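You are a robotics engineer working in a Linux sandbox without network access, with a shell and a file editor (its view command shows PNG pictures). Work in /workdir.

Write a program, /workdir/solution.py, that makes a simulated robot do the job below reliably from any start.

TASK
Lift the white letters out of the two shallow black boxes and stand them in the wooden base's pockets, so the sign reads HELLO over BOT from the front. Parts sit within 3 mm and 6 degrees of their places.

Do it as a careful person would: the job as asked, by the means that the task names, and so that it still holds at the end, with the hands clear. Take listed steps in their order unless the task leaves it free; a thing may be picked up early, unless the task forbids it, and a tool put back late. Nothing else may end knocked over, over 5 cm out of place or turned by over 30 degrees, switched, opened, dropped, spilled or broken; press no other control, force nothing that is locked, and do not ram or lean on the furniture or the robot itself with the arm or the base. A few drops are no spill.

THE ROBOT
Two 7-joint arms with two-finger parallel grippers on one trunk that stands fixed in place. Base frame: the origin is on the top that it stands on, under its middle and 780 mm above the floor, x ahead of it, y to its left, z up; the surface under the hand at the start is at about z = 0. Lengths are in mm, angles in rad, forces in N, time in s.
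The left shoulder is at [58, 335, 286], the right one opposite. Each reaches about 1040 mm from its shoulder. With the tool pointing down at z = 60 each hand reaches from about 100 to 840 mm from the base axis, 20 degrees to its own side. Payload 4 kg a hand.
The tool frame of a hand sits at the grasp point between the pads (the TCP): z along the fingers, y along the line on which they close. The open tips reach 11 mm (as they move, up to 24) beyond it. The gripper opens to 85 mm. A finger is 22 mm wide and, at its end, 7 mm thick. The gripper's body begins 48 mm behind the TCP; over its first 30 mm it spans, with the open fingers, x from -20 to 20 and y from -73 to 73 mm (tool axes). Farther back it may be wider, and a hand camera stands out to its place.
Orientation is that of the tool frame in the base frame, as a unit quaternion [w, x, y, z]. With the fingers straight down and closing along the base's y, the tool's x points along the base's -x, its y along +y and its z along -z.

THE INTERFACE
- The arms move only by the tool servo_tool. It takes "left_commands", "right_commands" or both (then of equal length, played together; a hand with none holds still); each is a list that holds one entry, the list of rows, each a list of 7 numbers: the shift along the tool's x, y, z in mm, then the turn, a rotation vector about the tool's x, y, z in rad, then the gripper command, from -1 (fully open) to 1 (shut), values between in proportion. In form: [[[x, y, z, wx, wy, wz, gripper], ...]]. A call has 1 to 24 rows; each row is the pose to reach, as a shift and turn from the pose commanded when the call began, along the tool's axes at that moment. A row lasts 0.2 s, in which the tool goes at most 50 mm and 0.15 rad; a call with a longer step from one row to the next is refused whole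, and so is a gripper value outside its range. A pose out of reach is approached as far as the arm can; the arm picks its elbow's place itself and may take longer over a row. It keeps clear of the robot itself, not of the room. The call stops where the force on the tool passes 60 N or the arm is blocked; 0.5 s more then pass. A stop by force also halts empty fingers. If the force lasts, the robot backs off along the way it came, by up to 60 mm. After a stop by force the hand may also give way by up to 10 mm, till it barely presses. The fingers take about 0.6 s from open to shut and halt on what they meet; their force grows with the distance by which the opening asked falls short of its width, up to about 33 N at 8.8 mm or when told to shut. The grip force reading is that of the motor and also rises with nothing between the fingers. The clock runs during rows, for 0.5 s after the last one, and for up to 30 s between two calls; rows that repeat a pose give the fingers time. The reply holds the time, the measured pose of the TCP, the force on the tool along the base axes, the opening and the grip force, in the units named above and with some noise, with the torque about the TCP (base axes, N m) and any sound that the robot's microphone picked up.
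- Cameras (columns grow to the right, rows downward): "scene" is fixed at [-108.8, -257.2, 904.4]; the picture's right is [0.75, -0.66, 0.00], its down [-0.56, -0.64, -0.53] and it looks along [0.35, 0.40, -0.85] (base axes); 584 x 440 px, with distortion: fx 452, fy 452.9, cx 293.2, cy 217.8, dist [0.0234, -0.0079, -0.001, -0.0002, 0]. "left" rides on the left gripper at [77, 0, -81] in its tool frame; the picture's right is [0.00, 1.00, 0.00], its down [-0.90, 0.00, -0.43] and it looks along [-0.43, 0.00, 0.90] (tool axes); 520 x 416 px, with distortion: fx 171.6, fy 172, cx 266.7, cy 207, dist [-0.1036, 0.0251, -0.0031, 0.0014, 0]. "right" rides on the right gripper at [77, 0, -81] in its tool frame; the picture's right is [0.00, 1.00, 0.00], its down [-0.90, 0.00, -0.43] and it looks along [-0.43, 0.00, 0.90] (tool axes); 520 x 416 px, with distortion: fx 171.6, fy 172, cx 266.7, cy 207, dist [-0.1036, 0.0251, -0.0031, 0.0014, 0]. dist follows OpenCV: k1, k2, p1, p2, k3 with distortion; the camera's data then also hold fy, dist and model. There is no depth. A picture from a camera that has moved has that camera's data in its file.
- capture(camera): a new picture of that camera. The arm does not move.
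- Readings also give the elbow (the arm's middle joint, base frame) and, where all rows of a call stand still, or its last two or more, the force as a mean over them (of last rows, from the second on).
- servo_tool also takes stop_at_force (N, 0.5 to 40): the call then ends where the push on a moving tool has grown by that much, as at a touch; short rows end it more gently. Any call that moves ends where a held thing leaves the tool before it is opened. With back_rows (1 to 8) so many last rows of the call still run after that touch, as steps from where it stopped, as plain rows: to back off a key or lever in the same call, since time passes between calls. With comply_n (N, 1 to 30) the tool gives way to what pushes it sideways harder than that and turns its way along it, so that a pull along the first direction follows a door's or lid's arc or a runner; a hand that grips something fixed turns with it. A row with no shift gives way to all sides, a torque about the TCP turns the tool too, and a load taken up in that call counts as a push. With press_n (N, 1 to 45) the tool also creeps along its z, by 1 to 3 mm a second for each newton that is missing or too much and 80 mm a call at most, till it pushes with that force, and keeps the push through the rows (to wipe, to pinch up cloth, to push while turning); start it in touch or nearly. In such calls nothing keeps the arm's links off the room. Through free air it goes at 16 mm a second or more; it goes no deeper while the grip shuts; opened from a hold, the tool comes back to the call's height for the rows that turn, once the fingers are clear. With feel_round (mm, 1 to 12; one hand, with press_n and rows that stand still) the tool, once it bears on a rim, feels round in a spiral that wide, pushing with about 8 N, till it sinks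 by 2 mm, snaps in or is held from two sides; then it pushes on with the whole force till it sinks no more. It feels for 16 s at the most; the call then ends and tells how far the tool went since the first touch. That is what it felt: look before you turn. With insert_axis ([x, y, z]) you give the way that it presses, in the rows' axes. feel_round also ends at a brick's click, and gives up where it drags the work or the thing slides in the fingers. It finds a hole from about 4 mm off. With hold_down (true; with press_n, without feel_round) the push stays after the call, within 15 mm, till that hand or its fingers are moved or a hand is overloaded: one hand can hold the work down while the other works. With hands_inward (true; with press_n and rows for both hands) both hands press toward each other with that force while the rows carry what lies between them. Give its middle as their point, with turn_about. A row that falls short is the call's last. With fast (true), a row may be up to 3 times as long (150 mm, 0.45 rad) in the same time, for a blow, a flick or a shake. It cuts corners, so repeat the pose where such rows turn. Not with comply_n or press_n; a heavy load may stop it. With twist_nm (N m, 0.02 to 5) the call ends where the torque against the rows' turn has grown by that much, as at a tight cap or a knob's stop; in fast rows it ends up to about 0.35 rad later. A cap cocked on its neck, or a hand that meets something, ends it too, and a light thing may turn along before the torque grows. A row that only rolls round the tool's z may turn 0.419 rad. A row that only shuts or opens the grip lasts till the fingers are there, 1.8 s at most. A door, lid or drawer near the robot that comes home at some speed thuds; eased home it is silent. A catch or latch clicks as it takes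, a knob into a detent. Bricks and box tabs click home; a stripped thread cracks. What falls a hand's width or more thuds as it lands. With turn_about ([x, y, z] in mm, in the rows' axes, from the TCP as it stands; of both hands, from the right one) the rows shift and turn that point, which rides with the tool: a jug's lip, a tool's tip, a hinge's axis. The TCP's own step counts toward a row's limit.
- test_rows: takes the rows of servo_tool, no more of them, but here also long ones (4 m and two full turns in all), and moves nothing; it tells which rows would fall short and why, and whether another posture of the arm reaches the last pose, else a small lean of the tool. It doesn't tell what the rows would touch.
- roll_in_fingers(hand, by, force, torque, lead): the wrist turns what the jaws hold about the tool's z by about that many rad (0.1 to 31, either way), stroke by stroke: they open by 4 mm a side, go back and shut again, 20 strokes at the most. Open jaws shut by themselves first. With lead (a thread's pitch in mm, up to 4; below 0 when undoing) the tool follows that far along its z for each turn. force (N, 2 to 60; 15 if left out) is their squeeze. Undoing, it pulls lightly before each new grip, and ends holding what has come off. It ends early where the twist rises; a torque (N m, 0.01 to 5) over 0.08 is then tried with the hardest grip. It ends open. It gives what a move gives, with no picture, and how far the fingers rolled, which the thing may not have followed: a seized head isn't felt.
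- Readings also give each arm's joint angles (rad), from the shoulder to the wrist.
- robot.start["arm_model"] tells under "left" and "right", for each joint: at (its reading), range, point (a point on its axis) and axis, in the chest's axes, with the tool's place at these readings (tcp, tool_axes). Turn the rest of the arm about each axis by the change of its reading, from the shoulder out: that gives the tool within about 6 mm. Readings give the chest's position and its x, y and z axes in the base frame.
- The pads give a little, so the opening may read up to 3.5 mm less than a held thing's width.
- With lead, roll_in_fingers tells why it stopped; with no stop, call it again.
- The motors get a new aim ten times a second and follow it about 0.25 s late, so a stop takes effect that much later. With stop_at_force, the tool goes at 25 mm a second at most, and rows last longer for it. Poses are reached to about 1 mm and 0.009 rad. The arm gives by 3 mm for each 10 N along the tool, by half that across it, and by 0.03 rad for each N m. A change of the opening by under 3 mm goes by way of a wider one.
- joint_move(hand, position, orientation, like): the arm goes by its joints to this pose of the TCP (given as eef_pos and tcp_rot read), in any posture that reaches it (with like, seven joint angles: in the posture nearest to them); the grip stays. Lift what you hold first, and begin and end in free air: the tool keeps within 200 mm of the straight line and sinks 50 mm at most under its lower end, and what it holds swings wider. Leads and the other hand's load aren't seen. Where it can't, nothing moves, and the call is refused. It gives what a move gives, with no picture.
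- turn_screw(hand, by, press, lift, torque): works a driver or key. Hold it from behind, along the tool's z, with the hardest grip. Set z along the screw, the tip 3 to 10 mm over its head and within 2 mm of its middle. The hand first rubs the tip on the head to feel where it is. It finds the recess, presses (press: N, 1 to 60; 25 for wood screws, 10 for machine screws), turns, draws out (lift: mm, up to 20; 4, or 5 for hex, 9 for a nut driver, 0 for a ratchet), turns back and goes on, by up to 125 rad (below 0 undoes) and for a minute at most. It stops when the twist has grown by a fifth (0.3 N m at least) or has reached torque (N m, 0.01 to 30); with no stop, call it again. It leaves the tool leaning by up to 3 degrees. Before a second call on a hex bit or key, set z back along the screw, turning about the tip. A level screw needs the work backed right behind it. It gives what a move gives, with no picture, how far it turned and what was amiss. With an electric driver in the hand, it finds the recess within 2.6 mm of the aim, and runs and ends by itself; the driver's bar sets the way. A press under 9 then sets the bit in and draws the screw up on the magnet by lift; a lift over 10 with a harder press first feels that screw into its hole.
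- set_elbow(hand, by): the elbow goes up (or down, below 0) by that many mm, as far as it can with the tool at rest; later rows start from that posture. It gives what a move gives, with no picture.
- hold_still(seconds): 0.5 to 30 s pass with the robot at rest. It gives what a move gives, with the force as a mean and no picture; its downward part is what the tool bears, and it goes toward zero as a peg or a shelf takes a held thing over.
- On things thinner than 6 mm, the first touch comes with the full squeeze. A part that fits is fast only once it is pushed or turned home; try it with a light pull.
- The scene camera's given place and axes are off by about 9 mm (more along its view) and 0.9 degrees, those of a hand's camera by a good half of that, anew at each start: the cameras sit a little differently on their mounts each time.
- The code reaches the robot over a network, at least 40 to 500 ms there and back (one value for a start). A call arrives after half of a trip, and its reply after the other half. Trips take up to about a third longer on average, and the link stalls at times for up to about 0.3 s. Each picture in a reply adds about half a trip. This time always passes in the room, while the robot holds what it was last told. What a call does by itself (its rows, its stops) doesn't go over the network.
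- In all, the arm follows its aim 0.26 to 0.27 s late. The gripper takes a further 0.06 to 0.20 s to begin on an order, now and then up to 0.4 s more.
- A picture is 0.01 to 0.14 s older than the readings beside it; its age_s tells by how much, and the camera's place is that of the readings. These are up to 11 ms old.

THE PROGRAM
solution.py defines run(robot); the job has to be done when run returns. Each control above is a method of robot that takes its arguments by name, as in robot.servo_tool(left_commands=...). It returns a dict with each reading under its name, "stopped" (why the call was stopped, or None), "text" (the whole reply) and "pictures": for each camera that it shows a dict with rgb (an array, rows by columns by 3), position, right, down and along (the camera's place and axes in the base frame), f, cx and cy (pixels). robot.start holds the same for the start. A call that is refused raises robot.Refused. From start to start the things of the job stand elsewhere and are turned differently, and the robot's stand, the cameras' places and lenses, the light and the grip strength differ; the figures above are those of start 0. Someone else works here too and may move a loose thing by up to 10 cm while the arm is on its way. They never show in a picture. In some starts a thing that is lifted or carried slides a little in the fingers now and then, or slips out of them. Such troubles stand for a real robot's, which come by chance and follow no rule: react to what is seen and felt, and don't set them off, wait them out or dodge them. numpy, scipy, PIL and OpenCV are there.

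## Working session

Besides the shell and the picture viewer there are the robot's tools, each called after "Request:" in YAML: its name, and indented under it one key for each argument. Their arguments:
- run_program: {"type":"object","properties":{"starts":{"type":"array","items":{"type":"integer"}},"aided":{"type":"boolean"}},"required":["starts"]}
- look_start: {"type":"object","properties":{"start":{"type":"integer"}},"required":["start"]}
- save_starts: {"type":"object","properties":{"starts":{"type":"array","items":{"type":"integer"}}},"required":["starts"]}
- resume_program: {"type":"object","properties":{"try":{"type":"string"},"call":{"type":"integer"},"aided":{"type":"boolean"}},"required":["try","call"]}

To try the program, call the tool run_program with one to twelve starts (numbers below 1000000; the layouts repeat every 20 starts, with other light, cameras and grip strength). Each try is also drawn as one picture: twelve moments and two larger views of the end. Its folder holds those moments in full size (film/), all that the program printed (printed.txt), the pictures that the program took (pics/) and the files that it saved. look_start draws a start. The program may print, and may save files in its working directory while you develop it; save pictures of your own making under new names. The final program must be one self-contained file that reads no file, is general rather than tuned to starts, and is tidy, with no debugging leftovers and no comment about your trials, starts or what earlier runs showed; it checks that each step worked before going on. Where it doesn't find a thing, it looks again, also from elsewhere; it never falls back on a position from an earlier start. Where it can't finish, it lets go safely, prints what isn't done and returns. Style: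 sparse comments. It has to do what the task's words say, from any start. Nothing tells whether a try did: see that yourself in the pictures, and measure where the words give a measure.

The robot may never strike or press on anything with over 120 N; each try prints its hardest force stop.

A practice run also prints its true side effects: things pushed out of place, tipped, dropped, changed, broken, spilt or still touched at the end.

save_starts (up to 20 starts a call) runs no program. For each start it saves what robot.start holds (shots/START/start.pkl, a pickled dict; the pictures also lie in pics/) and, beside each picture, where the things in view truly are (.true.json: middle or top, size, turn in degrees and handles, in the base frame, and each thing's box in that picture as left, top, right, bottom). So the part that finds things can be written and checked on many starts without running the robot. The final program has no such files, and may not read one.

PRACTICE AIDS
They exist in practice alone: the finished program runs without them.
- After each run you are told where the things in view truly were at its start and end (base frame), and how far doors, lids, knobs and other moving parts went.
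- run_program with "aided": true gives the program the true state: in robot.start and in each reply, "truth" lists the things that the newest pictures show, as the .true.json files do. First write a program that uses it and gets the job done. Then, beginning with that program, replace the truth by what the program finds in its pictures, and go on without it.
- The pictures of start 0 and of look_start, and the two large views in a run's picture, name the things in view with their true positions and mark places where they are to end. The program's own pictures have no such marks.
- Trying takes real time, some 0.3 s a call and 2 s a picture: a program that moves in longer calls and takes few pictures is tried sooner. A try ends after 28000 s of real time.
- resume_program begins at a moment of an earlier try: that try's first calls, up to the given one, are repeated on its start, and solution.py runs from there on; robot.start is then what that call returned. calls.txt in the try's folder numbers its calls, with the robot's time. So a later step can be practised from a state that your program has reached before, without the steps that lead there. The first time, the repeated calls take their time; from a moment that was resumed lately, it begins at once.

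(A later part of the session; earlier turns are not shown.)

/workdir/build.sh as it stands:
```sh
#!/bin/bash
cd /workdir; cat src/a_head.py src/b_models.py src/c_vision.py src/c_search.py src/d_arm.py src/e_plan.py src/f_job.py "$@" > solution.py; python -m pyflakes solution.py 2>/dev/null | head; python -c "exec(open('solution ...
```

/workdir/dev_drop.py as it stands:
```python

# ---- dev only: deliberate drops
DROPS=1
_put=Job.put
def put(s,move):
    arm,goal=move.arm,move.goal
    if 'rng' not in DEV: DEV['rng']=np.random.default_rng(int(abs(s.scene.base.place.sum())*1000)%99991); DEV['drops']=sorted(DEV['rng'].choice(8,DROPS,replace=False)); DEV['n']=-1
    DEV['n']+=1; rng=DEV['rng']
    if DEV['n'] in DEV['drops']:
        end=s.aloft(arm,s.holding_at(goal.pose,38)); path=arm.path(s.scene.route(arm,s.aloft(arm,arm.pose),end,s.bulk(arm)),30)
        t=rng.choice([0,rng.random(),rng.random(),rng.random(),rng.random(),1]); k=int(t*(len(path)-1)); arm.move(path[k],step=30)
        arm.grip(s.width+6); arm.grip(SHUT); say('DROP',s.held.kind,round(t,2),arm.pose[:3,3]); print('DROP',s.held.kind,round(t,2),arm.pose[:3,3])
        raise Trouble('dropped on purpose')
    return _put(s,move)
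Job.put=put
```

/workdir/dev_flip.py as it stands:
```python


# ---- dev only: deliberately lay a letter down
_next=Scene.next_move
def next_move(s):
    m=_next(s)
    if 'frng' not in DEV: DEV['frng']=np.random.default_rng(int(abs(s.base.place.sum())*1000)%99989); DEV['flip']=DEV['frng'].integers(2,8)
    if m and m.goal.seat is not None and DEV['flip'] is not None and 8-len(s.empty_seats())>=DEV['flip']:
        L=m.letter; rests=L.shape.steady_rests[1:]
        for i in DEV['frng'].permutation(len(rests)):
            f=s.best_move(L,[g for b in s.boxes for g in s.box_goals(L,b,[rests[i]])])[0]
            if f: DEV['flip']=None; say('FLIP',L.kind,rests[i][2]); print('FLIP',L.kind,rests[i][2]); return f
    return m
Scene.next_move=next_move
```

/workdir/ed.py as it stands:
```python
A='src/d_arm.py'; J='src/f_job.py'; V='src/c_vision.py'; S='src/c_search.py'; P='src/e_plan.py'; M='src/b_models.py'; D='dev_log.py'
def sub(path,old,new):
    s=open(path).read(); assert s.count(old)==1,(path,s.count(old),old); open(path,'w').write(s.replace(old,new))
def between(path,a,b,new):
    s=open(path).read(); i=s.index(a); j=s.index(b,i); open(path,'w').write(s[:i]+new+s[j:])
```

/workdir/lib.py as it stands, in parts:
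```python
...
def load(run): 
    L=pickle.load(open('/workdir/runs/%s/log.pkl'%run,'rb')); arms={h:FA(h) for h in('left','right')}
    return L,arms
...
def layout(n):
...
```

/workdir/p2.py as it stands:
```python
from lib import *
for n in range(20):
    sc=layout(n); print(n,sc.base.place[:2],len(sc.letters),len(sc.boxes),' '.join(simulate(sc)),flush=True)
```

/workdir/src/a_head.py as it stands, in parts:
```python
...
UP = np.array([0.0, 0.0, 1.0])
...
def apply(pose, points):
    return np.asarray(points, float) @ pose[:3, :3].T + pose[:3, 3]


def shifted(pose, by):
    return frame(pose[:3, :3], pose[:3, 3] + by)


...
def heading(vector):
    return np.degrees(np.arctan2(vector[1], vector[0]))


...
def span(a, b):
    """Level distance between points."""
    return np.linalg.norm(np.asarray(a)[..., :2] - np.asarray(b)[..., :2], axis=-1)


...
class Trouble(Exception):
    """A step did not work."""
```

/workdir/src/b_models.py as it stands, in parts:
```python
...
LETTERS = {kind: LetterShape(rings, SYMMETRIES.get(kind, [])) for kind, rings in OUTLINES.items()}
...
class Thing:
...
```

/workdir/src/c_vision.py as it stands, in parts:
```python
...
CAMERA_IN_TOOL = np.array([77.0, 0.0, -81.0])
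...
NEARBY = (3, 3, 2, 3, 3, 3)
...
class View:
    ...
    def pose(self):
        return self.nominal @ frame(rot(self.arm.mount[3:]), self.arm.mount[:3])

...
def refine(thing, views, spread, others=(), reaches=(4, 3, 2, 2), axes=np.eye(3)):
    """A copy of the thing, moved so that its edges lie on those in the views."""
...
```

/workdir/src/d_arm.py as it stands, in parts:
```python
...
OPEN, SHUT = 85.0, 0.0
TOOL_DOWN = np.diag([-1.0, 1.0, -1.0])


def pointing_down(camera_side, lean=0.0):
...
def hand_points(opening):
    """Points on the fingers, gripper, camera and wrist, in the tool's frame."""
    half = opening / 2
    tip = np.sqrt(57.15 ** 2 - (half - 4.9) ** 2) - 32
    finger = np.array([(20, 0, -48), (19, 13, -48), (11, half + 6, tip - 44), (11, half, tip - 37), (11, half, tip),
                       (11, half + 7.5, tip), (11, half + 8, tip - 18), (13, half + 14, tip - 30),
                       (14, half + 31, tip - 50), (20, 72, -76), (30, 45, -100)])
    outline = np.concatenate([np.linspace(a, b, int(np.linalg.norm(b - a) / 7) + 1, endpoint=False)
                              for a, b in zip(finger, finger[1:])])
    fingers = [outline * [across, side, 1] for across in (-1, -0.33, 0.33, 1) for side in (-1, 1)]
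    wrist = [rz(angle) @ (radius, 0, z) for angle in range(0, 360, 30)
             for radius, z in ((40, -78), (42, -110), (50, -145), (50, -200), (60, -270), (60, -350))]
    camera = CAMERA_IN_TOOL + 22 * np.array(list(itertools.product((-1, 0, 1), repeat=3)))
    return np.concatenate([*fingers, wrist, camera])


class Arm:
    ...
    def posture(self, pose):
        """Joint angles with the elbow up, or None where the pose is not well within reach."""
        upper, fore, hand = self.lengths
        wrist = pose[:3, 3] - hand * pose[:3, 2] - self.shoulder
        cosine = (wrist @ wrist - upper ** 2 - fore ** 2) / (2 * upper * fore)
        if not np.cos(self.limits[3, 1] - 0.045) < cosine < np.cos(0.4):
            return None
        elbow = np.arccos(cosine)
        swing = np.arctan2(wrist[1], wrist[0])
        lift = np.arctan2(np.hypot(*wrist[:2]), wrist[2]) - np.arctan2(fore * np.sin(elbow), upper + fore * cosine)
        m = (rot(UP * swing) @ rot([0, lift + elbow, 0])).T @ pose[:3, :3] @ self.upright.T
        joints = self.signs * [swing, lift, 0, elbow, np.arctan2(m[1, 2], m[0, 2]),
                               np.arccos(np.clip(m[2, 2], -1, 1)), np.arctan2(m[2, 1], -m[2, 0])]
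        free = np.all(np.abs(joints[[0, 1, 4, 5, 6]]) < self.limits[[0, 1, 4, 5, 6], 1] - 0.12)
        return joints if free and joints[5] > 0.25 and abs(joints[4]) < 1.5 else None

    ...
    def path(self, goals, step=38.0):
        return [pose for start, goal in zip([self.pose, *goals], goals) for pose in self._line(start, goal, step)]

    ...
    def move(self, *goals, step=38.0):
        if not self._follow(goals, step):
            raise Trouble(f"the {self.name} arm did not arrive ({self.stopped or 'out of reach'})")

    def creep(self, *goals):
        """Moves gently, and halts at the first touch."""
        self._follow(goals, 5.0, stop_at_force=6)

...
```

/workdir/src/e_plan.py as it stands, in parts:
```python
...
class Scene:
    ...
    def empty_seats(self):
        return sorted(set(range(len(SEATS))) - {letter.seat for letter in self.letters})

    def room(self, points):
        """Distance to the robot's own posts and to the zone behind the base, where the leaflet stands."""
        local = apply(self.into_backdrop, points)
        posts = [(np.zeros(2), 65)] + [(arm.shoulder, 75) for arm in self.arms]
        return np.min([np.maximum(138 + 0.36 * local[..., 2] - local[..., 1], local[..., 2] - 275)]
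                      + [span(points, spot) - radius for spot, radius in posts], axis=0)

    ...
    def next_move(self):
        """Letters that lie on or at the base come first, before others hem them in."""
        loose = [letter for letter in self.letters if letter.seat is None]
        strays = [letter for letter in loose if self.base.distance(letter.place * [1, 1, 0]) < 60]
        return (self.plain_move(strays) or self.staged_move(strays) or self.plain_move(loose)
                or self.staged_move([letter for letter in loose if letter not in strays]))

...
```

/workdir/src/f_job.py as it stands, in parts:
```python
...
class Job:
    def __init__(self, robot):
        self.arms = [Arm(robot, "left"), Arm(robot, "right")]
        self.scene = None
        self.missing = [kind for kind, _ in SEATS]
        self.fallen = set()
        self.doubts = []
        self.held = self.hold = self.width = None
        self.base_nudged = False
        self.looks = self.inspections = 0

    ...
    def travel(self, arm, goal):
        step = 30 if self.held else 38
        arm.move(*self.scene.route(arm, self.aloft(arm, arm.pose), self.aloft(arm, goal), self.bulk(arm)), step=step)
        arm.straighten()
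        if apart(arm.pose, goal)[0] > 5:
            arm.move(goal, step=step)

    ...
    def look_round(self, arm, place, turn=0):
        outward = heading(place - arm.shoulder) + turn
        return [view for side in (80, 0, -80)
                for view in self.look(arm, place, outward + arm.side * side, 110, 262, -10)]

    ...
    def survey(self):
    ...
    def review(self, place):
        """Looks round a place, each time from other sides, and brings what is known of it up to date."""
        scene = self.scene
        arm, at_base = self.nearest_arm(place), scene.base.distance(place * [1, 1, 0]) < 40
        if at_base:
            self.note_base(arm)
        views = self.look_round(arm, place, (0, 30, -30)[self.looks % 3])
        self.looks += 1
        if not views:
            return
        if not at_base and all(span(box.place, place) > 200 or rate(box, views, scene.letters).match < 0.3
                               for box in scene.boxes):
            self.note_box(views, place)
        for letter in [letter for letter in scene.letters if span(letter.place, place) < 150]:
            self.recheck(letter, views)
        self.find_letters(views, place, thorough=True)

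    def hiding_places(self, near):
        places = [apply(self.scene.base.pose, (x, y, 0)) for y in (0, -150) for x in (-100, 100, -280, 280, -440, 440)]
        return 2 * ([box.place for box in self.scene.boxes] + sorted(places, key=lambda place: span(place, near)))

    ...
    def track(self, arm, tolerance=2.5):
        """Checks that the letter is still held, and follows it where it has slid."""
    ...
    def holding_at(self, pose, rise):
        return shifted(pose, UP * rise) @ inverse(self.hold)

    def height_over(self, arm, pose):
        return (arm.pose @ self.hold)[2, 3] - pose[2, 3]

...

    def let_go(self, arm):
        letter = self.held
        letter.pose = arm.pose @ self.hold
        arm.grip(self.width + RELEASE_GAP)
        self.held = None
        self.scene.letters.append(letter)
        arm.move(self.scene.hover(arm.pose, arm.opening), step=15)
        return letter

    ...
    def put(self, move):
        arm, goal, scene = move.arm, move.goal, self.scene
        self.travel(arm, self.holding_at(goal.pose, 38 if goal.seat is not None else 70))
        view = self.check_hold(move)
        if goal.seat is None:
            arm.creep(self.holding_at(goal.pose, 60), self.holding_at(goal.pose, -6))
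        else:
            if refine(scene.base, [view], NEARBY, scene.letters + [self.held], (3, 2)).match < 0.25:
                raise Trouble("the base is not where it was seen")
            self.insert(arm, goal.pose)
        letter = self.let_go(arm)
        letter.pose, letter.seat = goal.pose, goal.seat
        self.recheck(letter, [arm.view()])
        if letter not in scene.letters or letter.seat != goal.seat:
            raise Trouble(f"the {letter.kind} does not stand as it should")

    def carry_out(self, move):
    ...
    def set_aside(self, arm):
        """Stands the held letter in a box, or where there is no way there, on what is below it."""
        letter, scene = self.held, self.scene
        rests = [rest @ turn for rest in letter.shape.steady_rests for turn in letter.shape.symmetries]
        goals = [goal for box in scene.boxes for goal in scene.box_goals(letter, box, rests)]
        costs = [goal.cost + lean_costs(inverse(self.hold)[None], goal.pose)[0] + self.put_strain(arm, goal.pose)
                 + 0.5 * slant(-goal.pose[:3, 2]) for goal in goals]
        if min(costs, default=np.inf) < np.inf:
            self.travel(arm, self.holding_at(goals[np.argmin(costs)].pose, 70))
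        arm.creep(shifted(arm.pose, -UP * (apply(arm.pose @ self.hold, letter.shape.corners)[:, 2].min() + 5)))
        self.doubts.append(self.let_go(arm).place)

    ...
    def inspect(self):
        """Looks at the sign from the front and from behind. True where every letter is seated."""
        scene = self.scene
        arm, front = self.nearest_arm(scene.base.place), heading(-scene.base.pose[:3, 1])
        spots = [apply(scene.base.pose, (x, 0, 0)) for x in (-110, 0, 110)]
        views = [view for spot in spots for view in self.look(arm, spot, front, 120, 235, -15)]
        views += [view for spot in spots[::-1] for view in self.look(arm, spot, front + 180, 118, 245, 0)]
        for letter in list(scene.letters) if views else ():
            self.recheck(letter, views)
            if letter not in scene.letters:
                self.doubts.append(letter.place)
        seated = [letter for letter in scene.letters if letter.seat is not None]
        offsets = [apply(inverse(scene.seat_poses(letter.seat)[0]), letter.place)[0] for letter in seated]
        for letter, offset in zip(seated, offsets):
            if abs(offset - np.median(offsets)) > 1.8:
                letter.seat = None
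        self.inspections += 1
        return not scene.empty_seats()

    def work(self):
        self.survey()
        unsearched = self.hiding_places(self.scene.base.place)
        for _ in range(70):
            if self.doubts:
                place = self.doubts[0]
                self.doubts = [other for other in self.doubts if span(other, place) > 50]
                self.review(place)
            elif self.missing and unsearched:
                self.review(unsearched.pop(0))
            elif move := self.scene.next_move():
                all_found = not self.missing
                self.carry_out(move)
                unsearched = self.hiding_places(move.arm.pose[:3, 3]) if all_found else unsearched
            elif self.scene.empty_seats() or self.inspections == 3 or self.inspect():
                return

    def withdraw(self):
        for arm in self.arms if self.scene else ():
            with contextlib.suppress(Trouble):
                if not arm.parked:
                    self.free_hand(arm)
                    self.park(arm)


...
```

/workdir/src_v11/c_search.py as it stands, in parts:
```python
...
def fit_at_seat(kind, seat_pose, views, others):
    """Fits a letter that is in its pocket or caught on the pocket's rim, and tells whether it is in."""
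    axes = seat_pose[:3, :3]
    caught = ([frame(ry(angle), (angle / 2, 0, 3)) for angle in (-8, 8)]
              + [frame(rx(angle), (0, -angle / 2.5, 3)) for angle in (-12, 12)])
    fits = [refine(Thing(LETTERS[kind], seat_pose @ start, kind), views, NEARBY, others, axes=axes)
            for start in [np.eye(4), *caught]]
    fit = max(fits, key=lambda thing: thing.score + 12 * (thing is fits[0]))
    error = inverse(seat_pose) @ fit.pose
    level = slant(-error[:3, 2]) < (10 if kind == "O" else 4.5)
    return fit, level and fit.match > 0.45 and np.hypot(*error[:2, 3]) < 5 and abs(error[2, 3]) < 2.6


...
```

```bash
cd /workdir && cat > sw2.py <<'E'
from lib import *
import os
sc=layout(10); A={a.name:a for a in sc.arms}
for run in sorted(glob.glob('runs/01[012]_*')):
    if not os.path.exists(run+'/log.pkl'): continue
    L=pickle.load(open(run+'/log.pkl','rb')); out=[]
    for l in L:
        a=A[l['hand']]; w=l['pose'][:3,3]-309.5*l['pose'][:3,2]-a.shoulder
        out.append((round(-a.side*heading(w)),round(np.hypot(*w[:2])),l['tag'][:14]))
    print(run[5:],sorted(out)[-3:], [x for x in open(run+'/trace.txt').read().split("'") if 'hardest press' in x][-1:])
E
python sw2.py
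```

```text
010_start312 [(72, 524, 'put<put'), (72, 524, 'track<insert<p'), (72, 524, 'track<put<put')] []
010_start313 [(77, 661, 'pick'), (77, 661, 'track'), (77, 662, 'pick')] []
010_start314 [(66, 526, 'put<put'), (66, 527, 'track<put<put'), (68, 389, 'look<inspect')] []
010_start315 [(72, 494, 'look<inspect'), (72, 495, 'look<inspect'), (81, 212, 'look<look_roun')] []
010_start316 [(67, 549, 'track<put<put'), (67, 550, 'track<insert<p'), (70, 447, 'look<inspect')] []
010_start317 [(75, 655, 'track'), (75, 656, 'pick'), (75, 658, 'pick')] []
010_start318 [(69, 592, 'put<put'), (69, 595, 'track<put<put'), (70, 436, 'look<inspect')] []
010_start319 [(67, 532, 'put<put'), (67, 533, 'track<put<put'), (68, 400, 'look<inspect')] []
011_start400 [(75, 641, 'put'), (75, 641, 'track<put'), (75, 642, 'track<insert<p')] []
011_start402 [(70, 624, 'track<put'), (70, 625, 'put'), (70, 627, 'track<insert<p')] []
011_start403 [(70, 630, 'put'), (70, 630, 'track<insert<p'), (74, 542, 'look<inspect')] []
011_start405 [(64, 475, 'track<insert<p'), (67, 381, 'look<inspect'), (72, 484, 'look<inspect')] []
011_start408 [(63, 467, 'track<insert<p'), (64, 344, 'look<inspect'), (70, 447, 'look<inspect')] []
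011_start412 [(72, 544, 'track<insert<p'), (75, 374, 'look<inspect'), (78, 482, 'look<inspect')] []
011_start415 [(69, 438, 'look<look_roun'), (70, 438, 'look<inspect'), (70, 438, 'look<inspect')] []
011_start418 [(69, 611, 'track<insert<p'), (69, 612, 'put'), (70, 436, 'look<inspect')] []
012_start501 [(64, 486, 'track<insert<p'), (64, 487, 'put<put'), (70, 435, 'look<inspect')] []
012_start504 [(66, 516, 'put<put'), (66, 516, 'track<insert<p'), (68, 400, 'look<inspect')] []
012_start506 [(74, 540, 'look<inspect'), (74, 542, 'look<inspect'), (74, 542, 'look<inspect')] ['hardest press of base, trunk or arm so far: 58 N']
012_start507 [(68, 569, 'track<check_ho'), (68, 570, 'track<insert<p'), (68, 571, 'put<put')] []
012_start509 [(86, 463, 'pick'), (87, 456, 'pick'), (87, 456, 'track<check_ho')] []
012_start510 [(77, 510, 'put<put'), (100, 541, 'track<check_ho'), (100, 542, 'put<put')] []
012_start513 [(77, 661, 'pick'), (78, 482, 'look<inspect'), (78, 483, 'look<inspect')] []
012_start517 [(63, 462, 'put<put'), (64, 363, 'pick'), (68, 391, 'look<inspect')] []
```

```bash
cd /workdir && cp -r src src_v12 && cat > e1.py <<'E'
from ed import *
sub(A,'''    camera = CAMERA_IN_TOOL + 22 * np.array(list(itertools.product((-1, 0, 1), repeat=3)))
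    return np.concatenate([*fingers, wrist, camera])''','''    camera = CAMERA_IN_TOOL + 22 * np.array(list(itertools.product((-1, 0, 1), repeat=3)))
    housing = list(itertools.product((45, 62, 78), range(-50, 51, 20), (-132, -150, -168, -186)))
    return np.concatenate([*fingers, wrist, camera, housing])''')
sub(A,'''        swing = np.arctan2(wrist[1], wrist[0])
''','''        swing = np.arctan2(wrist[1], wrist[0])
        if -self.side * swing > TOWARD_TRUNK:
            return None
''')
sub(A,'''TOOL_DOWN = np.diag([-1.0, 1.0, -1.0])
''','''TOOL_DOWN = np.diag([-1.0, 1.0, -1.0])
TOWARD_TRUNK = np.radians(84)
''')
sub(P,'''        """Distance to the robot's own posts and to the zone behind the base, where the leaflet stands."""
        local = apply(self.into_backdrop, points)
        posts = [(np.zeros(2), 65)] + [(arm.shoulder, 75) for arm in self.arms]
        return np.min([np.maximum(138 + 0.36 * local[..., 2] - local[..., 1], local[..., 2] - 275)]
                      + [span(points, spot) - radius for spot, radius in posts], axis=0)''','''        """Distance to the leaflet's zone behind the base, to the bounds of the workplace and to the robot's posts."""
        x, y, z = np.moveaxis(apply(self.into_backdrop, points), -1, 0)
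        posts = [(np.zeros(2), 65)] + [(arm.shoulder, 75) for arm in self.arms]
        return np.min([np.maximum(138 + 0.36 * z - y, z - 275), 670 - np.abs(x), 560 - y]
                      + [span(points, spot) - radius for spot, radius in posts], axis=0)''')
sub(S,'''    fits = [refine(Thing(LETTERS[kind], seat_pose @ start, kind), views, NEARBY, others, axes=axes)
            for start in [np.eye(4), *caught]]''','''    spread = NEARBY[:4] + (10 if kind == "O" and len(views) > 1 else 3, 3)
    fits = [refine(Thing(LETTERS[kind], seat_pose @ start, kind), views, spread, others, axes=axes)
            for start in [np.eye(4), *caught]]''')
sub(J,'''        if goal.seat is None:
            arm.creep(self.holding_at(goal.pose, 60), self.holding_at(goal.pose, -6))
''','''        if goal.seat is None:
            self.lower(arm, goal.pose)
''')
sub(J,'''    def let_go(self, arm):''','''    def lower(self, arm, pose):
        arm.creep(self.holding_at(pose, 60), self.holding_at(pose, -6))
        self.track(arm)
        if self.height_over(arm, pose) > 8:
            self.scene.failed_grasps.append(self.holding_at(pose, 0))
            raise Trouble(f"the {self.held.kind} did not come down to the box's floor")

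    def let_go(self, arm):''')
sub(J,'''            self.travel(arm, self.holding_at(goals[np.argmin(costs)].pose, 70))
        arm.creep(shifted(arm.pose, -UP * (apply(arm.pose @ self.hold, letter.shape.corners)[:, 2].min() + 5)))
''','''            pose = goals[np.argmin(costs)].pose
            self.travel(arm, self.holding_at(pose, 70))
            self.lower(arm, pose)
        else:
            arm.creep(shifted(arm.pose, -UP * (apply(arm.pose @ self.hold, letter.shape.corners)[:, 2].min() + 5)))
''')
between(J,'    def work(self):','    def withdraw(self):','''    def advance(self):
        """Does the next thing. False where there is nothing more that can be done."""
        if self.doubts:
            place = self.doubts[0]
            self.review(place)
            self.doubts = [other for other in self.doubts if span(other, place) > 50]
        elif self.missing and self.unsearched:
            self.review(self.unsearched.pop(0))
        elif move := self.scene.next_move():
            all_found = not self.missing
            self.carry_out(move)
            if all_found:
                self.unsearched = self.hiding_places(move.arm.pose[:3, 3])
        else:
            return not self.scene.empty_seats() and not self.inspect()
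        return True

    def work(self):
        self.survey()
        self.unsearched = self.hiding_places(self.scene.base.place)
        setbacks = 0
        for _ in range(80):
            try:
                if not self.advance():
                    return
            except Trouble as trouble:
                setbacks += 1
                if setbacks > 5:
                    raise
                print("Retrying:", trouble)
                self.withdraw()

''')
sub(J,"        self.doubts = []\n","        self.doubts, self.unsearched = [], []\n")
sub(J,'''        views = self.look_round(arm, place, (0, 30, -30)[self.looks % 3])
        self.looks += 1
''','''        self.looks += 1
        views = self.look_round(arm, place, (-30, 0, 30)[self.looks % 3])
''')
sub(J,'''            if abs(offset - np.median(offsets)) > 1.8:
''','''            if abs(offset - np.median(offsets)) > (1.8 if self.inspections < 3 else 2.6):
''')
E
python e1.py && ./build.sh && (time python p2.py) 2>&1 | cut -c1-330
```

```text
1471 solution.py
0 [265. 130.] 8 2 lT>7(0,14 l0/0 s0/0 t8) lO>6(-7,20 l20/20 s0/0) lL>3(-8,5 l0/0 s0/0) rO>4(0,22 l0/0 s0/0) rB>5(-7,20 l14/14 s0/2) rL>2(-8,5 l0/0 s0/0) rH>0(6,6 l0/0 s0/4) lE>1(-2,14 l0/0 s14/2)
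1 [315.  30.] 8 2 lT>7(-1,17 l4/4 s0/0) rO>6(0,14 l0/0 s1/0) rL>3(-8,5 l0/0 s0/0) rB>5(-3,17 l4/4 s0/0) lL>2(-9,6 l4/4 s3/0) lE>1(10,23 l25/24 s0/0) rH>0(-14,5 l0/0 s0/0) rO>4(11,11 l14/14 s11/0)
2 [315. 130.] 8 2 lO>6(-1,17 l4/4 s0/0) lT>7(-8,14 l0/0 s0/0) rO>4(0,14 l0/0 s0/0) rL>3(-8,5 l0/0 s0/0) rB>5(-5,17 l10/10 s0/0) lE>1(-2,10 l0/0 s0/0) lL>2(-8,5 l0/0 s0/0) rH>0(12,8 l4/4 s0/2)
3 [315.  80.] 8 2 lO>6(1,17 l4/4 s0/0) lT>7(0,14 l0/0 s0/0) rL>3(-18,5 l0/0 s0/0) rO>4(0,18 l0/0 s1/0) rB>5(-9,19 l20/20 s0/0) lL>2(-8,5 l0/0 s0/0) lE>1(-7,11 l25/25 s0/0) rH>0(6,6 l0/0 s1/0)
4 [315. -70.] 8 2 lO>6(0,18 l0/0 s0/0) lT>7(0,14 l0/0 s10/0) rO>4(0,14 l0/0 s5/0) rB>5(-5,21 l10/10 s0/0) lL>2(-8,5 l0/0 s0/0) lE>1(-9,15 l20/20 s5/1) rH>0(14,6 l0/0 s0/0) rL>3(-24,34 l30/30 s0/0)
5 [315. -20.] 8 2 lT>7(0,14 l0/0 s0/0) lO>6(-3,19 l14/14 s7/0) lL>3(-8,5 l0/0 s0/0) rO>4(7,10 l0/0 s2/0) rB>5(-4,29 l4/4 s0/0) rL>2(-8,5 l0/0 s0/0) lE>1(0,10 l10/10 s0/0) rH>0(-14,5 l0/0 s0/0)
6 [315.  80.] 8 2 lT>7(0,14 l0/0 s0/0) rO>6(0,14 l0/0 s0/0) rL>3(-8,5 l0/0 s0/0) rB>5(-5,17 l10/10 s0/0) lE>1(-2,10 l0/0 s0/0) lL>2(-8,5 l0/0 s0/0) lO>4(-4,13 l20/20 s0/0) rH>0(6,6 l0/0 s0/0)
7 [315. 130.] 8 2 lO>6(0,14 l0/0 s0/0) lT>7(0,14 l0/0 s0/0 t3) rO>4(0,14 l0/0 s0/0) rL>3(-8,5 l0/0 s0/0) rB>5(-2,34 l0/0 s6/0 t3) lE>1(-2,10 l0/0 s0/0) lL>2(-8,5 l0/0 s0/0) rH>0(-20,8 l4/4 s0/0)
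8 [315. -20.] 8 2 lO>6(0,14 l0/0 s0/0) lT>7(7,14 l0/0 s1/0 t2) lL>3(-8,5 l0/0 s0/0) rO>4(0,22 l0/0 s2/0) rB>5(5,34 l0/0 s3/0 t2) lE>1(7,17 l5/4 s0/0) rH>0(14,6 l0/0 s0/0) rL>2(-9,33 l14/14 s0/3)
9 [315.  80.] 8 2 lT>7(0,14 l0/0 s0/0) rO>6(0,14 l0/0 s0/0) rL>3(-8,5 l0/0 s0/0) rB>5(-3,17 l4/4 s0/0) lL>2(-4,10 l0/0 s0/0) lE>1(2,13 l19/19 s0/0) rH>0(14,6 l0/0 s0/0) lO>4(12,22 l29/29 s0/0)
10 [215. -70.] 8 2 lO>6(3,17 l10/10 s0/0) lT>7(9,17 l4/4 s0/0) lL>3(-8,5 l0/0 s0/0) rO>4(1,13 l4/4 s2/0) rB>5(3,33 l10/10 s7/0 via) rH>0(14,6 l0/0 s0/0) rE>1(0,14 l4/4 s13/0) lL>2(-12,10 l20/20 s22/0)
11 [315.  80.] 8 2 lT>7(0,14 l0/0 s0/0) lO>6(7,20 l19/19 s0/0) lL>3(-8,5 l0/0 s0/0) rO>4(0,18 l0/0 s1/0) rB>5(-2,34 l0/0 s3/0) rL>2(-6,8 l14/14 s0/0) rH>0(-14,5 l0/0 s0/0) lE>1(2,13 l20/19 s0/0)
12 [265.  30.] 8 2 lT>7(0,14 l0/0 s0/0) rO>6(0,14 l0/0 s0/0) rL>3(-15,7 l10/10 s0/0) rB>5(-14,23 l10/10 s0/0) rH>0(14,6 l0/0 s0/0) lL>2(-12,14 l0/0 s10/0) lO>4(-4,17 l15/14 s0/0) rE>1(-6,12 l20/20 s14/0)
13 [265.  30.] 8 2 rO>6(0,14 l0/0 s0/0) lT>7(9,17 l5/4 s0/0) lL>3(-8,5 l0/0 s1/0) lO>4(14,25 l29/29 s0/1) rL>2(-13,9 l25/25 s0/0) rH>0(22,10 l0/0 s0/0) lB>5(-3,21 l4/4 s19/0) lE>1(-2,9 l4/4 s0/4)
14 [315.  80.] 8 2 lT>7(0,14 l0/0 s0/0) rO>6(0,14 l0/0 s0/0) rL>3(-8,5 l0/0 s0/0) rB>5(5,14 l0/0 s4/0) lL>2(-9,6 l4/4 s0/0) lE>1(0,10 l10/10 s0/0) rH>0(-14,5 l0/0 s0/0) rO>4(11,11 l14/14 s10/0)
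15 [315.  30.] 8 2 lT>7(0,14 l0/0 s0/0) rO>6(0,14 l0/0 s0/0) rL>3(-10,12 l10/10 s0/0) rB>5(-3,17 l5/4 s0/0) lE>1(0,10 l14/14 s0/0) lL>2(-12,34 l0/0 s0/0) lO>4(-7,12 l30/30 s0/1) rH>0(-14,5 l0/0 s0/0)
16 [315. -20.] 8 2 lO>6(1,17 l4/4 s0/0) lT>7(0,14 l0/0 s0/0) rO>4(0,14 l0/0 s0/0) rL>3(-19,12 l5/4 s0/0) rB>5(-10,23 l25/25 s0/0) lL>2(-8,5 l0/0 s0/0) lE>1(-5,8 l20/20 s0/0) rH>0(14,6 l0/0 s0/0)
17 [315.  80.] 8 2 lT>7(0,14 l0/0 s0/0) rO>6(0,34 l0/0 s0/0) rL>3(-10,9 l4/4 s0/0) rB>5(14,35 l24/24 s0/4) lL>2(-9,6 l4/4 s0/0) rH>0(-14,5 l0/0 s0/0) lE>1(-8,24 l14/14 s19/0) lO>4(17,15 l29/29 s0/0)
18 [315.  30.] 8 2 lO>6(0,18 l0/0 s0/0) lT>7(0,14 l0/0 s0/0) rO>4(0,14 l0/0 s0/0) rL>3(-19,16 l4/4 s0/0) rB>5(-25,35 l20/20 s3/0) rH>0(-12,8 l4/4 s0/0) lL>2(-8,5 l0/0 s4/0) lE>1(-6,12 l20/20 s0/0)
19 [315. -70.] 8 2 lO>6(3,17 l10/10 s0/0) lT>7(5,26 l4/4 s0/0) lL>3(-8,5 l0/0 s0/0) rB>5(-2,14 l0/0 s0/6) rL>2(-12,8 l10/10 s0/3) rO>4(0,26 l0/0 s18/0) rH>0(14,6 l0/0 s0/0) lE>1(-8,11 l30/30 s0/0)

real	2m0.557s
user	2m0.415s
sys	0m0.292s
```

```bash
cd /workdir && python - <<'E'
from ed import *
sub(J,"return not self.scene.empty_seats() and not self.inspect()","return not self.scene.empty_seats() and self.inspections < 7 and not self.inspect()")
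sub(D,"s.n>650","s.n>900")
E
./build.sh dev_log.py dev_drop.py dev_flip.py
```

```text
1551 solution.py
```

Request:
run_program:
  starts: [510,506,520,522,524,531,533,539]
  aided: true

```text
start 510: the program ran to its end; ended at 483 s after 170 calls; force stops 0; side effects: none; picture: runs/013_start510/film.png
truly, at the start (base frame, mm): letter h middle [263.0, -472.0, 66.0], turned -95.0 degrees; letter e middle [206.0, 304.0, 66.0], turned -86.0 degrees; letter l middle [190.0, -357.0, 66.0], turned -117.0 degrees; letter l middle [282.0, 212.0, 66.0], turned -10.0 degrees; letter o middle [202.0, 201.0, 66.0], turned -86.0 degrees; letter b middle [202.0, -456.0, 66.0], turned 11.0 degrees; letter o middle [273.0, -386.0, 66.0], turned -9.0 degrees; letter t middle [282.0, 288.0, 66.0], turned -92.0 degrees; sign leaflet middle [450.0, 135.0, 133.0], turned -90.0 degrees; letter w middle [559.0, -484.0, 72.0], turned -101.0 degrees; letter a middle [540.0, -414.0, 72.0], turned -11.0 degrees; letter r middle [541.0, -354.0, 72.0], turned -101.0 degrees; letter m middle [461.0, -138.0, 30.0], turned -98.0 degrees; small letter s middle [603.0, -430.0, 64.0], turned -14.0 degrees; capital letter s middle [592.0, -368.0, 72.0], turned -105.0 degrees; letter box middle [566.0, -433.0, 47.0], turned -102.0 degrees
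truly, at the end (base frame, mm): letter h middle [257.0, 68.0, 100.0], turned 90.0 degrees; letter e middle [256.0, -1.0, 100.0], turned -90.0 degrees; letter l middle [190.0, -357.0, 66.0], turned -117.0 degrees; letter l middle [282.0, 212.0, 66.0], turned -10.0 degrees; letter o middle [173.0, -69.0, 46.0], turned -90.0 degrees; letter b middle [173.0, -1.0, 46.0], turned -90.0 degrees; letter o middle [256.0, -209.0, 100.0], turned 90.0 degrees; letter t middle [173.0, -139.0, 46.0], turned -90.0 degrees; shallow letter box middle [227.0, -424.0, 33.0], turned -97.0 degrees
Not done: the L of HELLO, the L of HELLO
calls 170 pics 50 cpu 239 feels 0 presses 0

start 506: the program ran to its end; ended at 614 s after 269 calls; force stops 0; side effects: none; picture: runs/013_start506/film.png
truly, at the start (base frame, mm): letter h middle [302.0, -326.0, 66.0], turned -116.0 degrees; letter e middle [255.0, 470.0, 66.0], turned 82.0 degrees; letter l middle [269.0, -212.0, 66.0], turned -120.0 degrees; letter l middle [325.0, 374.0, 66.0], turned -7.0 degrees; letter o middle [243.0, 385.0, 66.0], turned -95.0 degrees; letter b middle [246.0, -289.0, 66.0], turned 160.0 degrees; letter o middle [341.0, -250.0, 66.0], turned -30.0 degrees; letter t middle [336.0, 459.0, 66.0], turned -101.0 degrees; stepped sign base middle [315.0, 80.0, 39.0], turned -90.0 degrees; letter m middle [561.0, 12.0, 30.0], turned -98.0 degrees; sign leaflet middle [550.0, 285.0, 133.0], turned -90.0 degrees; letter a middle [640.0, -264.0, 72.0], turned -11.0 degrees; letter w middle [659.0, -334.0, 72.0], turned -101.0 degrees; letter r middle [641.0, -204.0, 72.0], turned -101.0 degrees; shallow letter box middle [285.0, -269.0, 33.0], turned -118.0 degrees; capital letter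 s middle [692.0, -218.0, 72.0], turned -105.0 degrees
truly, at the end (base frame, mm): letter h middle [356.0, 217.0, 100.0], turned -90.0 degrees; letter e middle [355.0, 148.0, 100.0], turned -90.0 degrees; letter l middle [356.0, 79.0, 100.0], turned -90.0 degrees; letter l middle [356.0, 11.0, 100.0], turned -90.0 degrees; letter o middle [273.0, 80.0, 46.0], turned 90.0 degrees; letter b middle [273.0, 149.0, 46.0], turned -90.0 degrees; letter o middle [356.0, -58.0, 100.0], turned 90.0 degrees; letter t middle [273.0, 12.0, 46.0], turned -90.0 degrees; shallow letter box middle [290.0, 422.0, 33.0], turned -98.0 degrees
DROP T 0.16 [331.6 429.  181.9]
Retrying: dropped on purpose
FLIP E [-1.  0. -0.]
Retrying: the right arm did not arrive (out of reach)
The sign reads HELLO over BOT.
calls 269 pics 81 cpu 101 feels 0 presses 1

start 520: the program ran to its end; ended at 1380 s after 483 calls; force stops 0; side effects: none; picture: runs/013_start520/film.png
truly, at the start (base frame, mm): letter h middle [282.0, -226.0, 66.0], turned 164.0 degrees; letter e middle [193.0, 532.0, 66.0], turned -80.0 degrees; letter l middle [208.0, -139.0, 66.0], turned -106.0 degrees; letter l middle [295.0, 436.0, 66.0], turned 6.0 degrees; letter o middle [214.0, 428.0, 66.0], turned -82.0 degrees; letter b middle [187.0, -222.0, 66.0], turned -103.0 degrees; letter o middle [287.0, -159.0, 66.0], turned -16.0 degrees; letter t middle [288.0, 521.0, 66.0], turned -88.0 degrees; letter a middle [590.0, -214.0, 72.0], turned -11.0 degrees; sign leaflet middle [500.0, 335.0, 133.0], turned -90.0 degrees; letter r middle [591.0, -154.0, 72.0], turned -101.0 degrees; letter w middle [609.0, -284.0, 72.0], turned -101.0 degrees; capital letter s middle [642.0, -168.0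, 72.0], turned -105.0 degrees; small letter s middle [653.0, -230.0, 64.0], turned -14.0 degrees; stepped sign base middle [265.0, 130.0, 39.0], turned -90.0 degrees; letter box middle [616.0, -233.0, 47.0], turned -102.0 degrees
truly, at the end (base frame, mm): letter h middle [305.0, 268.0, 100.0], turned -90.0 degrees; letter e middle [306.0, 198.0, 100.0], turned -90.0 degrees; letter l middle [306.0, 61.0, 100.0], turned -90.0 degrees; letter l middle [305.0, 130.0, 100.0], turned -89.0 degrees; letter o middle [221.0, 128.0, 46.0], turned 90.0 degrees; letter b middle [222.0, 197.0, 46.0], turned -90.0 degrees; letter o middle [306.0, -6.0, 100.0], turned 90.0 degrees; letter t middle [222.0, 62.0, 46.0], turned 90.0 degrees; shallow letter box middle [251.0, 475.0, 33.0], turned -85.0 degrees
DROP L 1.0 [304.2  65.6 175.2]
Retrying: dropped on purpose
Retrying: the L is not where it was seen
Retrying: the L is not where it was seen
FLIP B [0. 1. 0.]
Retrying: the right arm did not arrive (out of reach)
Retrying: the right arm did not arrive (out of reach)
Retrying: the B does not stand as it should
The sign reads HELLO over BOT.
calls 483 pics 149 cpu 1091 feels 0 presses 3

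start 522: the program ran to its end; ended at 1064 s after 405 calls; force stops 0; side effects: none; picture: runs/013_start522/film.png
truly, at the start (base frame, mm): letter h middle [336.0, -222.0, 66.0], turned -78.0 degrees; letter e middle [283.0, 485.0, 66.0], turned 87.0 degrees; letter l middle [249.0, -156.0, 66.0], turned -62.0 degrees; letter l middle [360.0, 395.0, 66.0], turned -2.0 degrees; letter o middle [278.0, 399.0, 66.0], turned -90.0 degrees; letter b middle [255.0, -237.0, 66.0], turned -79.0 degrees; letter o middle [321.0, -138.0, 66.0], turned 8.0 degrees; letter t middle [379.0, 457.0, 66.0], turned 25.0 degrees; stepped sign base middle [315.0, 130.0, 39.0], turned -90.0 degrees; sign leaflet middle [550.0, 335.0, 133.0], turned -90.0 degrees; shallow letter box middle [288.0, -188.0, 33.0], turned -80.0 degrees; letter m middle [561.0, 62.0, 30.0], turned -98.0 degrees; letter a middle [640.0, -214.0, 72.0], turned -11.0 degrees; letter r middle [641.0, -154.0, 72.0], turned -101.0 degrees; letter w middle [659.0, -284.0, 72.0], turned -101.0 degrees; capital letter s middle [692.0, -168.0, 72.0], turned -105.0 degrees
truly, at the end (base frame, mm): letter h middle [356.0, 268.0, 100.0], turned -90.0 degrees; letter e middle [356.0, 198.0, 100.0], turned -90.0 degrees; letter l middle [357.0, 61.0, 100.0], turned -90.0 degrees; letter l middle [356.0, 130.0, 100.0], turned -90.0 degrees; letter o middle [273.0, 128.0, 46.0], turned 90.0 degrees; letter b middle [273.0, 199.0, 46.0], turned -90.0 degrees; letter o middle [356.0, -8.0, 100.0], turned 90.0 degrees; letter t middle [273.0, 62.0, 46.0], turned 90.0 degrees; shallow letter box middle [321.0, 440.0, 33.0], turned -93.0 degrees
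DROP T 0.61 [314.2 223.6 181.6]
Retrying: dropped on purpose
FLIP L [0. 1. 0.]
Retrying: the O does not stand as it should
The sign reads HELLO over BOT.
calls 405 pics 125 cpu 473 feels 0 presses 0

start 524: the program ran to its end; ended at 738 s after 296 calls; force stops 0; side effects: none; picture: runs/013_start524/film.png
truly, at the start (base frame, mm): letter h middle [321.0, -427.0, 66.0], turned -87.0 degrees; letter e middle [229.0, 260.0, 66.0], turned 84.0 degrees; letter l middle [238.0, -342.0, 66.0], turned -91.0 degrees; letter l middle [315.0, 198.0, 66.0], turned -116.0 degrees; letter o middle [248.0, 190.0, 66.0], turned -83.0 degrees; letter b middle [236.0, -412.0, 66.0], turned 102.0 degrees; letter o middle [303.0, -334.0, 66.0], turned 20.0 degrees; letter t middle [324.0, 281.0, 66.0], turned -89.0 degrees; letter w middle [659.0, -484.0, 72.0], turned -101.0 degrees; letter a middle [640.0, -414.0, 72.0], turned -11.0 degrees; letter r middle [641.0, -354.0, 72.0], turned -101.0 degrees; small letter s middle [703.0, -430.0, 64.0], turned -14.0 degrees; letter box middle [666.0, -433.0, 47.0], turned -102.0 degrees; stepped sign base middle [315.0, -70.0, 39.0], turned -90.0 degrees; capital letter s middle [692.0, -368.0, 72.0], turned -105.0 degrees; letter m middle [561.0, -138.0, 30.0], turned -98.0 degrees
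truly, at the end (base frame, mm): letter h middle [356.0, 67.0, 100.0], turned 90.0 degrees; letter e middle [357.0, -1.0, 100.0], turned -90.0 degrees; letter l middle [356.0, -139.0, 100.0], turned -90.0 degrees; letter l middle [355.0, -70.0, 100.0], turned -90.0 degrees; letter o middle [272.0, -69.0, 46.0], turned -91.0 degrees; letter b middle [273.0, -1.0, 46.0], turned -90.0 degrees; letter o middle [356.0, -207.0, 100.0], turned 90.0 degrees; letter t middle [272.0, -140.0, 46.0], turned -90.0 degrees; shallow letter box middle [279.0, -384.0, 33.0], turned -89.0 degrees
Retrying: the O is not where it was seen
DROP H 0.06 [ 320.4 -410.9  210.1]
Retrying: dropped on purpose
FLIP L [0. 1. 0.]
The sign reads HELLO over BOT.
calls 296 pics 90 cpu 165 feels 0 presses 0

start 531: the program ran to its end; ended at 1018 s after 357 calls; force stops 0; side effects: none; picture: runs/013_start531/film.png
truly, at the start (base frame, mm): letter h middle [345.0, -262.0, 66.0], turned 29.0 degrees; letter e middle [231.0, 424.0, 66.0], turned 106.0 degrees; letter l middle [254.0, -224.0, 66.0], turned -67.0 degrees; letter l middle [333.0, 363.0, 66.0], turned 17.0 degrees; letter o middle [254.0, 341.0, 66.0], turned -71.0 degrees; letter b middle [290.0, -302.0, 66.0], turned -64.0 degrees; letter o middle [313.0, -191.0, 66.0], turned -100.0 degrees; letter t middle [309.0, 446.0, 66.0], turned -77.0 degrees; letter a middle [640.0, -264.0, 72.0], turned -11.0 degrees; stepped sign base middle [315.0, 80.0, 39.0], turned -90.0 degrees; letter r middle [641.0, -204.0, 72.0], turned -101.0 degrees; letter w middle [659.0, -334.0, 72.0], turned -101.0 degrees; capital letter s middle [692.0, -218.0, 72.0], turned -105.0 degrees; shallow letter box middle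 [309.0, -246.0, 33.0], turned -65.0 degrees; small letter s middle [703.0, -280.0, 64.0], turned -14.0 degrees; letter box middle [666.0, -283.0, 47.0], turned -102.0 degrees
truly, at the end (base frame, mm): letter h middle [356.0, 218.0, 100.0], turned 90.0 degrees; letter e middle [356.0, 148.0, 100.0], turned -90.0 degrees; letter l middle [356.0, 79.0, 100.0], turned -89.0 degrees; letter l middle [356.0, 11.0, 100.0], turned -90.0 degrees; letter o middle [273.0, 81.0, 46.0], turned -90.0 degrees; letter b middle [273.0, 149.0, 46.0], turned -90.0 degrees; letter o middle [357.0, -57.0, 100.0], turned -90.0 degrees; letter t middle [273.0, 12.0, 46.0], turned 90.0 degrees; shallow letter box middle [282.0, 394.0, 33.0], turned -74.0 degrees
FLIP B [1. 0. 0.]
DROP L 0.68 [321.5 -11.6 208.4]
Retrying: dropped on purpose
The sign reads HELLO over BOT.
calls 357 pics 107 cpu 1185 feels 0 presses 1

start 533: the program ran to its end; ended at 1016 s after 390 calls; force stops 0; side effects: none; picture: runs/013_start533/film.png
truly, at the start (base frame, mm): letter h middle [294.0, -333.0, 66.0], turned -81.0 degrees; letter e middle [264.0, 402.0, 66.0], turned -135.0 degrees; letter l middle [203.0, -258.0, 66.0], turned -85.0 degrees; letter l middle [307.0, 291.0, 66.0], turned -11.0 degrees; letter o middle [227.0, 326.0, 66.0], turned -87.0 degrees; letter b middle [213.0, -343.0, 66.0], turned -82.0 degrees; letter o middle [284.0, -248.0, 66.0], turned 5.0 degrees; letter t middle [325.0, 375.0, 66.0], turned -105.0 degrees; letter a middle [590.0, -314.0, 72.0], turned -11.0 degrees; letter w middle [609.0, -384.0, 72.0], turned -101.0 degrees; letter r middle [591.0, -254.0, 72.0], turned -101.0 degrees; shallow letter box middle [249.0,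 -296.0, 33.0], turned -83.0 degrees; letter m middle [511.0, -38.0, 30.0], turned -98.0 degrees; capital letter s middle [642.0, -268.0, 72.0], turned -105.0 degrees; small letter s middle [653.0, -330.0, 64.0], turned -14.0 degrees; letter box middle [616.0, -333.0, 47.0], turned -102.0 degrees
truly, at the end (base frame, mm): letter h middle [306.0, 167.0, 100.0], turned -90.0 degrees; letter e middle [306.0, 99.0, 100.0], turned -90.0 degrees; letter l middle [306.0, 29.0, 100.0], turned -90.0 degrees; letter l middle [305.0, -39.0, 100.0], turned -91.0 degrees; letter o middle [307.0, -107.0, 100.0], turned 90.0 degrees; letter b middle [223.0, 100.0, 46.0], turned -90.0 degrees; letter o middle [223.0, 29.0, 46.0], turned 90.0 degrees; letter t middle [222.0, -39.0, 46.0], turned 90.0 degrees; shallow letter box middle [276.0, 342.0, 33.0], turned -102.0 degrees
DROP T 0.5 [274.7 177.1 185.2]
Retrying: dropped on purpose
FLIP L [0. 1. 0.]
Retrying: the H is not where it was seen
Retrying: the B has slid too far in the fingers
The sign reads HELLO over BOT.
calls 390 pics 117 cpu 201 feels 0 presses 1

start 539: the program ran to its end; ended at 664 s after 285 calls; force stops 0; side effects: none; picture: runs/013_start539/film.png
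truly, at the start (base frame, mm): letter h middle [372.0, -432.0, 66.0], turned -96.0 degrees; letter e middle [211.0, 295.0, 66.0], turned 91.0 degrees; letter l middle [273.0, -394.0, 66.0], turned -74.0 degrees; letter l middle [294.0, 210.0, 66.0], turned 2.0 degrees; letter o middle [212.0, 209.0, 66.0], turned -86.0 degrees; letter b middle [293.0, -456.0, 66.0], turned -14.0 degrees; letter o middle [351.0, -368.0, 66.0], turned 16.0 degrees; letter t middle [274.0, 271.0, 66.0], turned 164.0 degrees; sign leaflet middle [550.0, 135.0, 133.0], turned -90.0 degrees; letter m middle [561.0, -138.0, 30.0], turned -98.0 degrees; stepped sign base middle [315.0, -70.0, 39.0], turned -90.0 degrees; shallow letter box middle [325.0, -422.0, 33.0], turned -72.0 degrees; letter r middle [641.0, -354.0, 72.0], turned -101.0 degrees; letter w middle [659.0, -484.0, 72.0], turned -101.0 degrees; letter a middle [640.0, -414.0, 72.0], turned -11.0 degrees; capital letter s middle [692.0, -368.0, 72.0], turned -105.0 degrees
truly, at the end (base frame, mm): letter h middle [355.0, 68.0, 100.0], turned 90.0 degrees; letter e middle [356.0, -1.0, 100.0], turned -90.0 degrees; letter l middle [355.0, -69.0, 100.0], turned -90.0 degrees; letter l middle [355.0, -138.0, 100.0], turned -90.0 degrees; letter o middle [273.0, -71.0, 46.0], turned -90.0 degrees; letter b middle [271.0, -1.0, 46.0], turned -90.0 degrees; letter o middle [356.0, -208.0, 100.0], turned 90.0 degrees; letter t middle [272.0, -139.0, 46.0], turned 90.0 degrees
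DROP B 0.45 [ 284.7 -283.3  214.3]
Retrying: dropped on purpose
FLIP E [-1.  0. -0.]
Retrying: the E has slid too far in the fingers
The sign reads HELLO over BOT.
calls 285 pics 89 cpu 127 feels 0 presses 1
```

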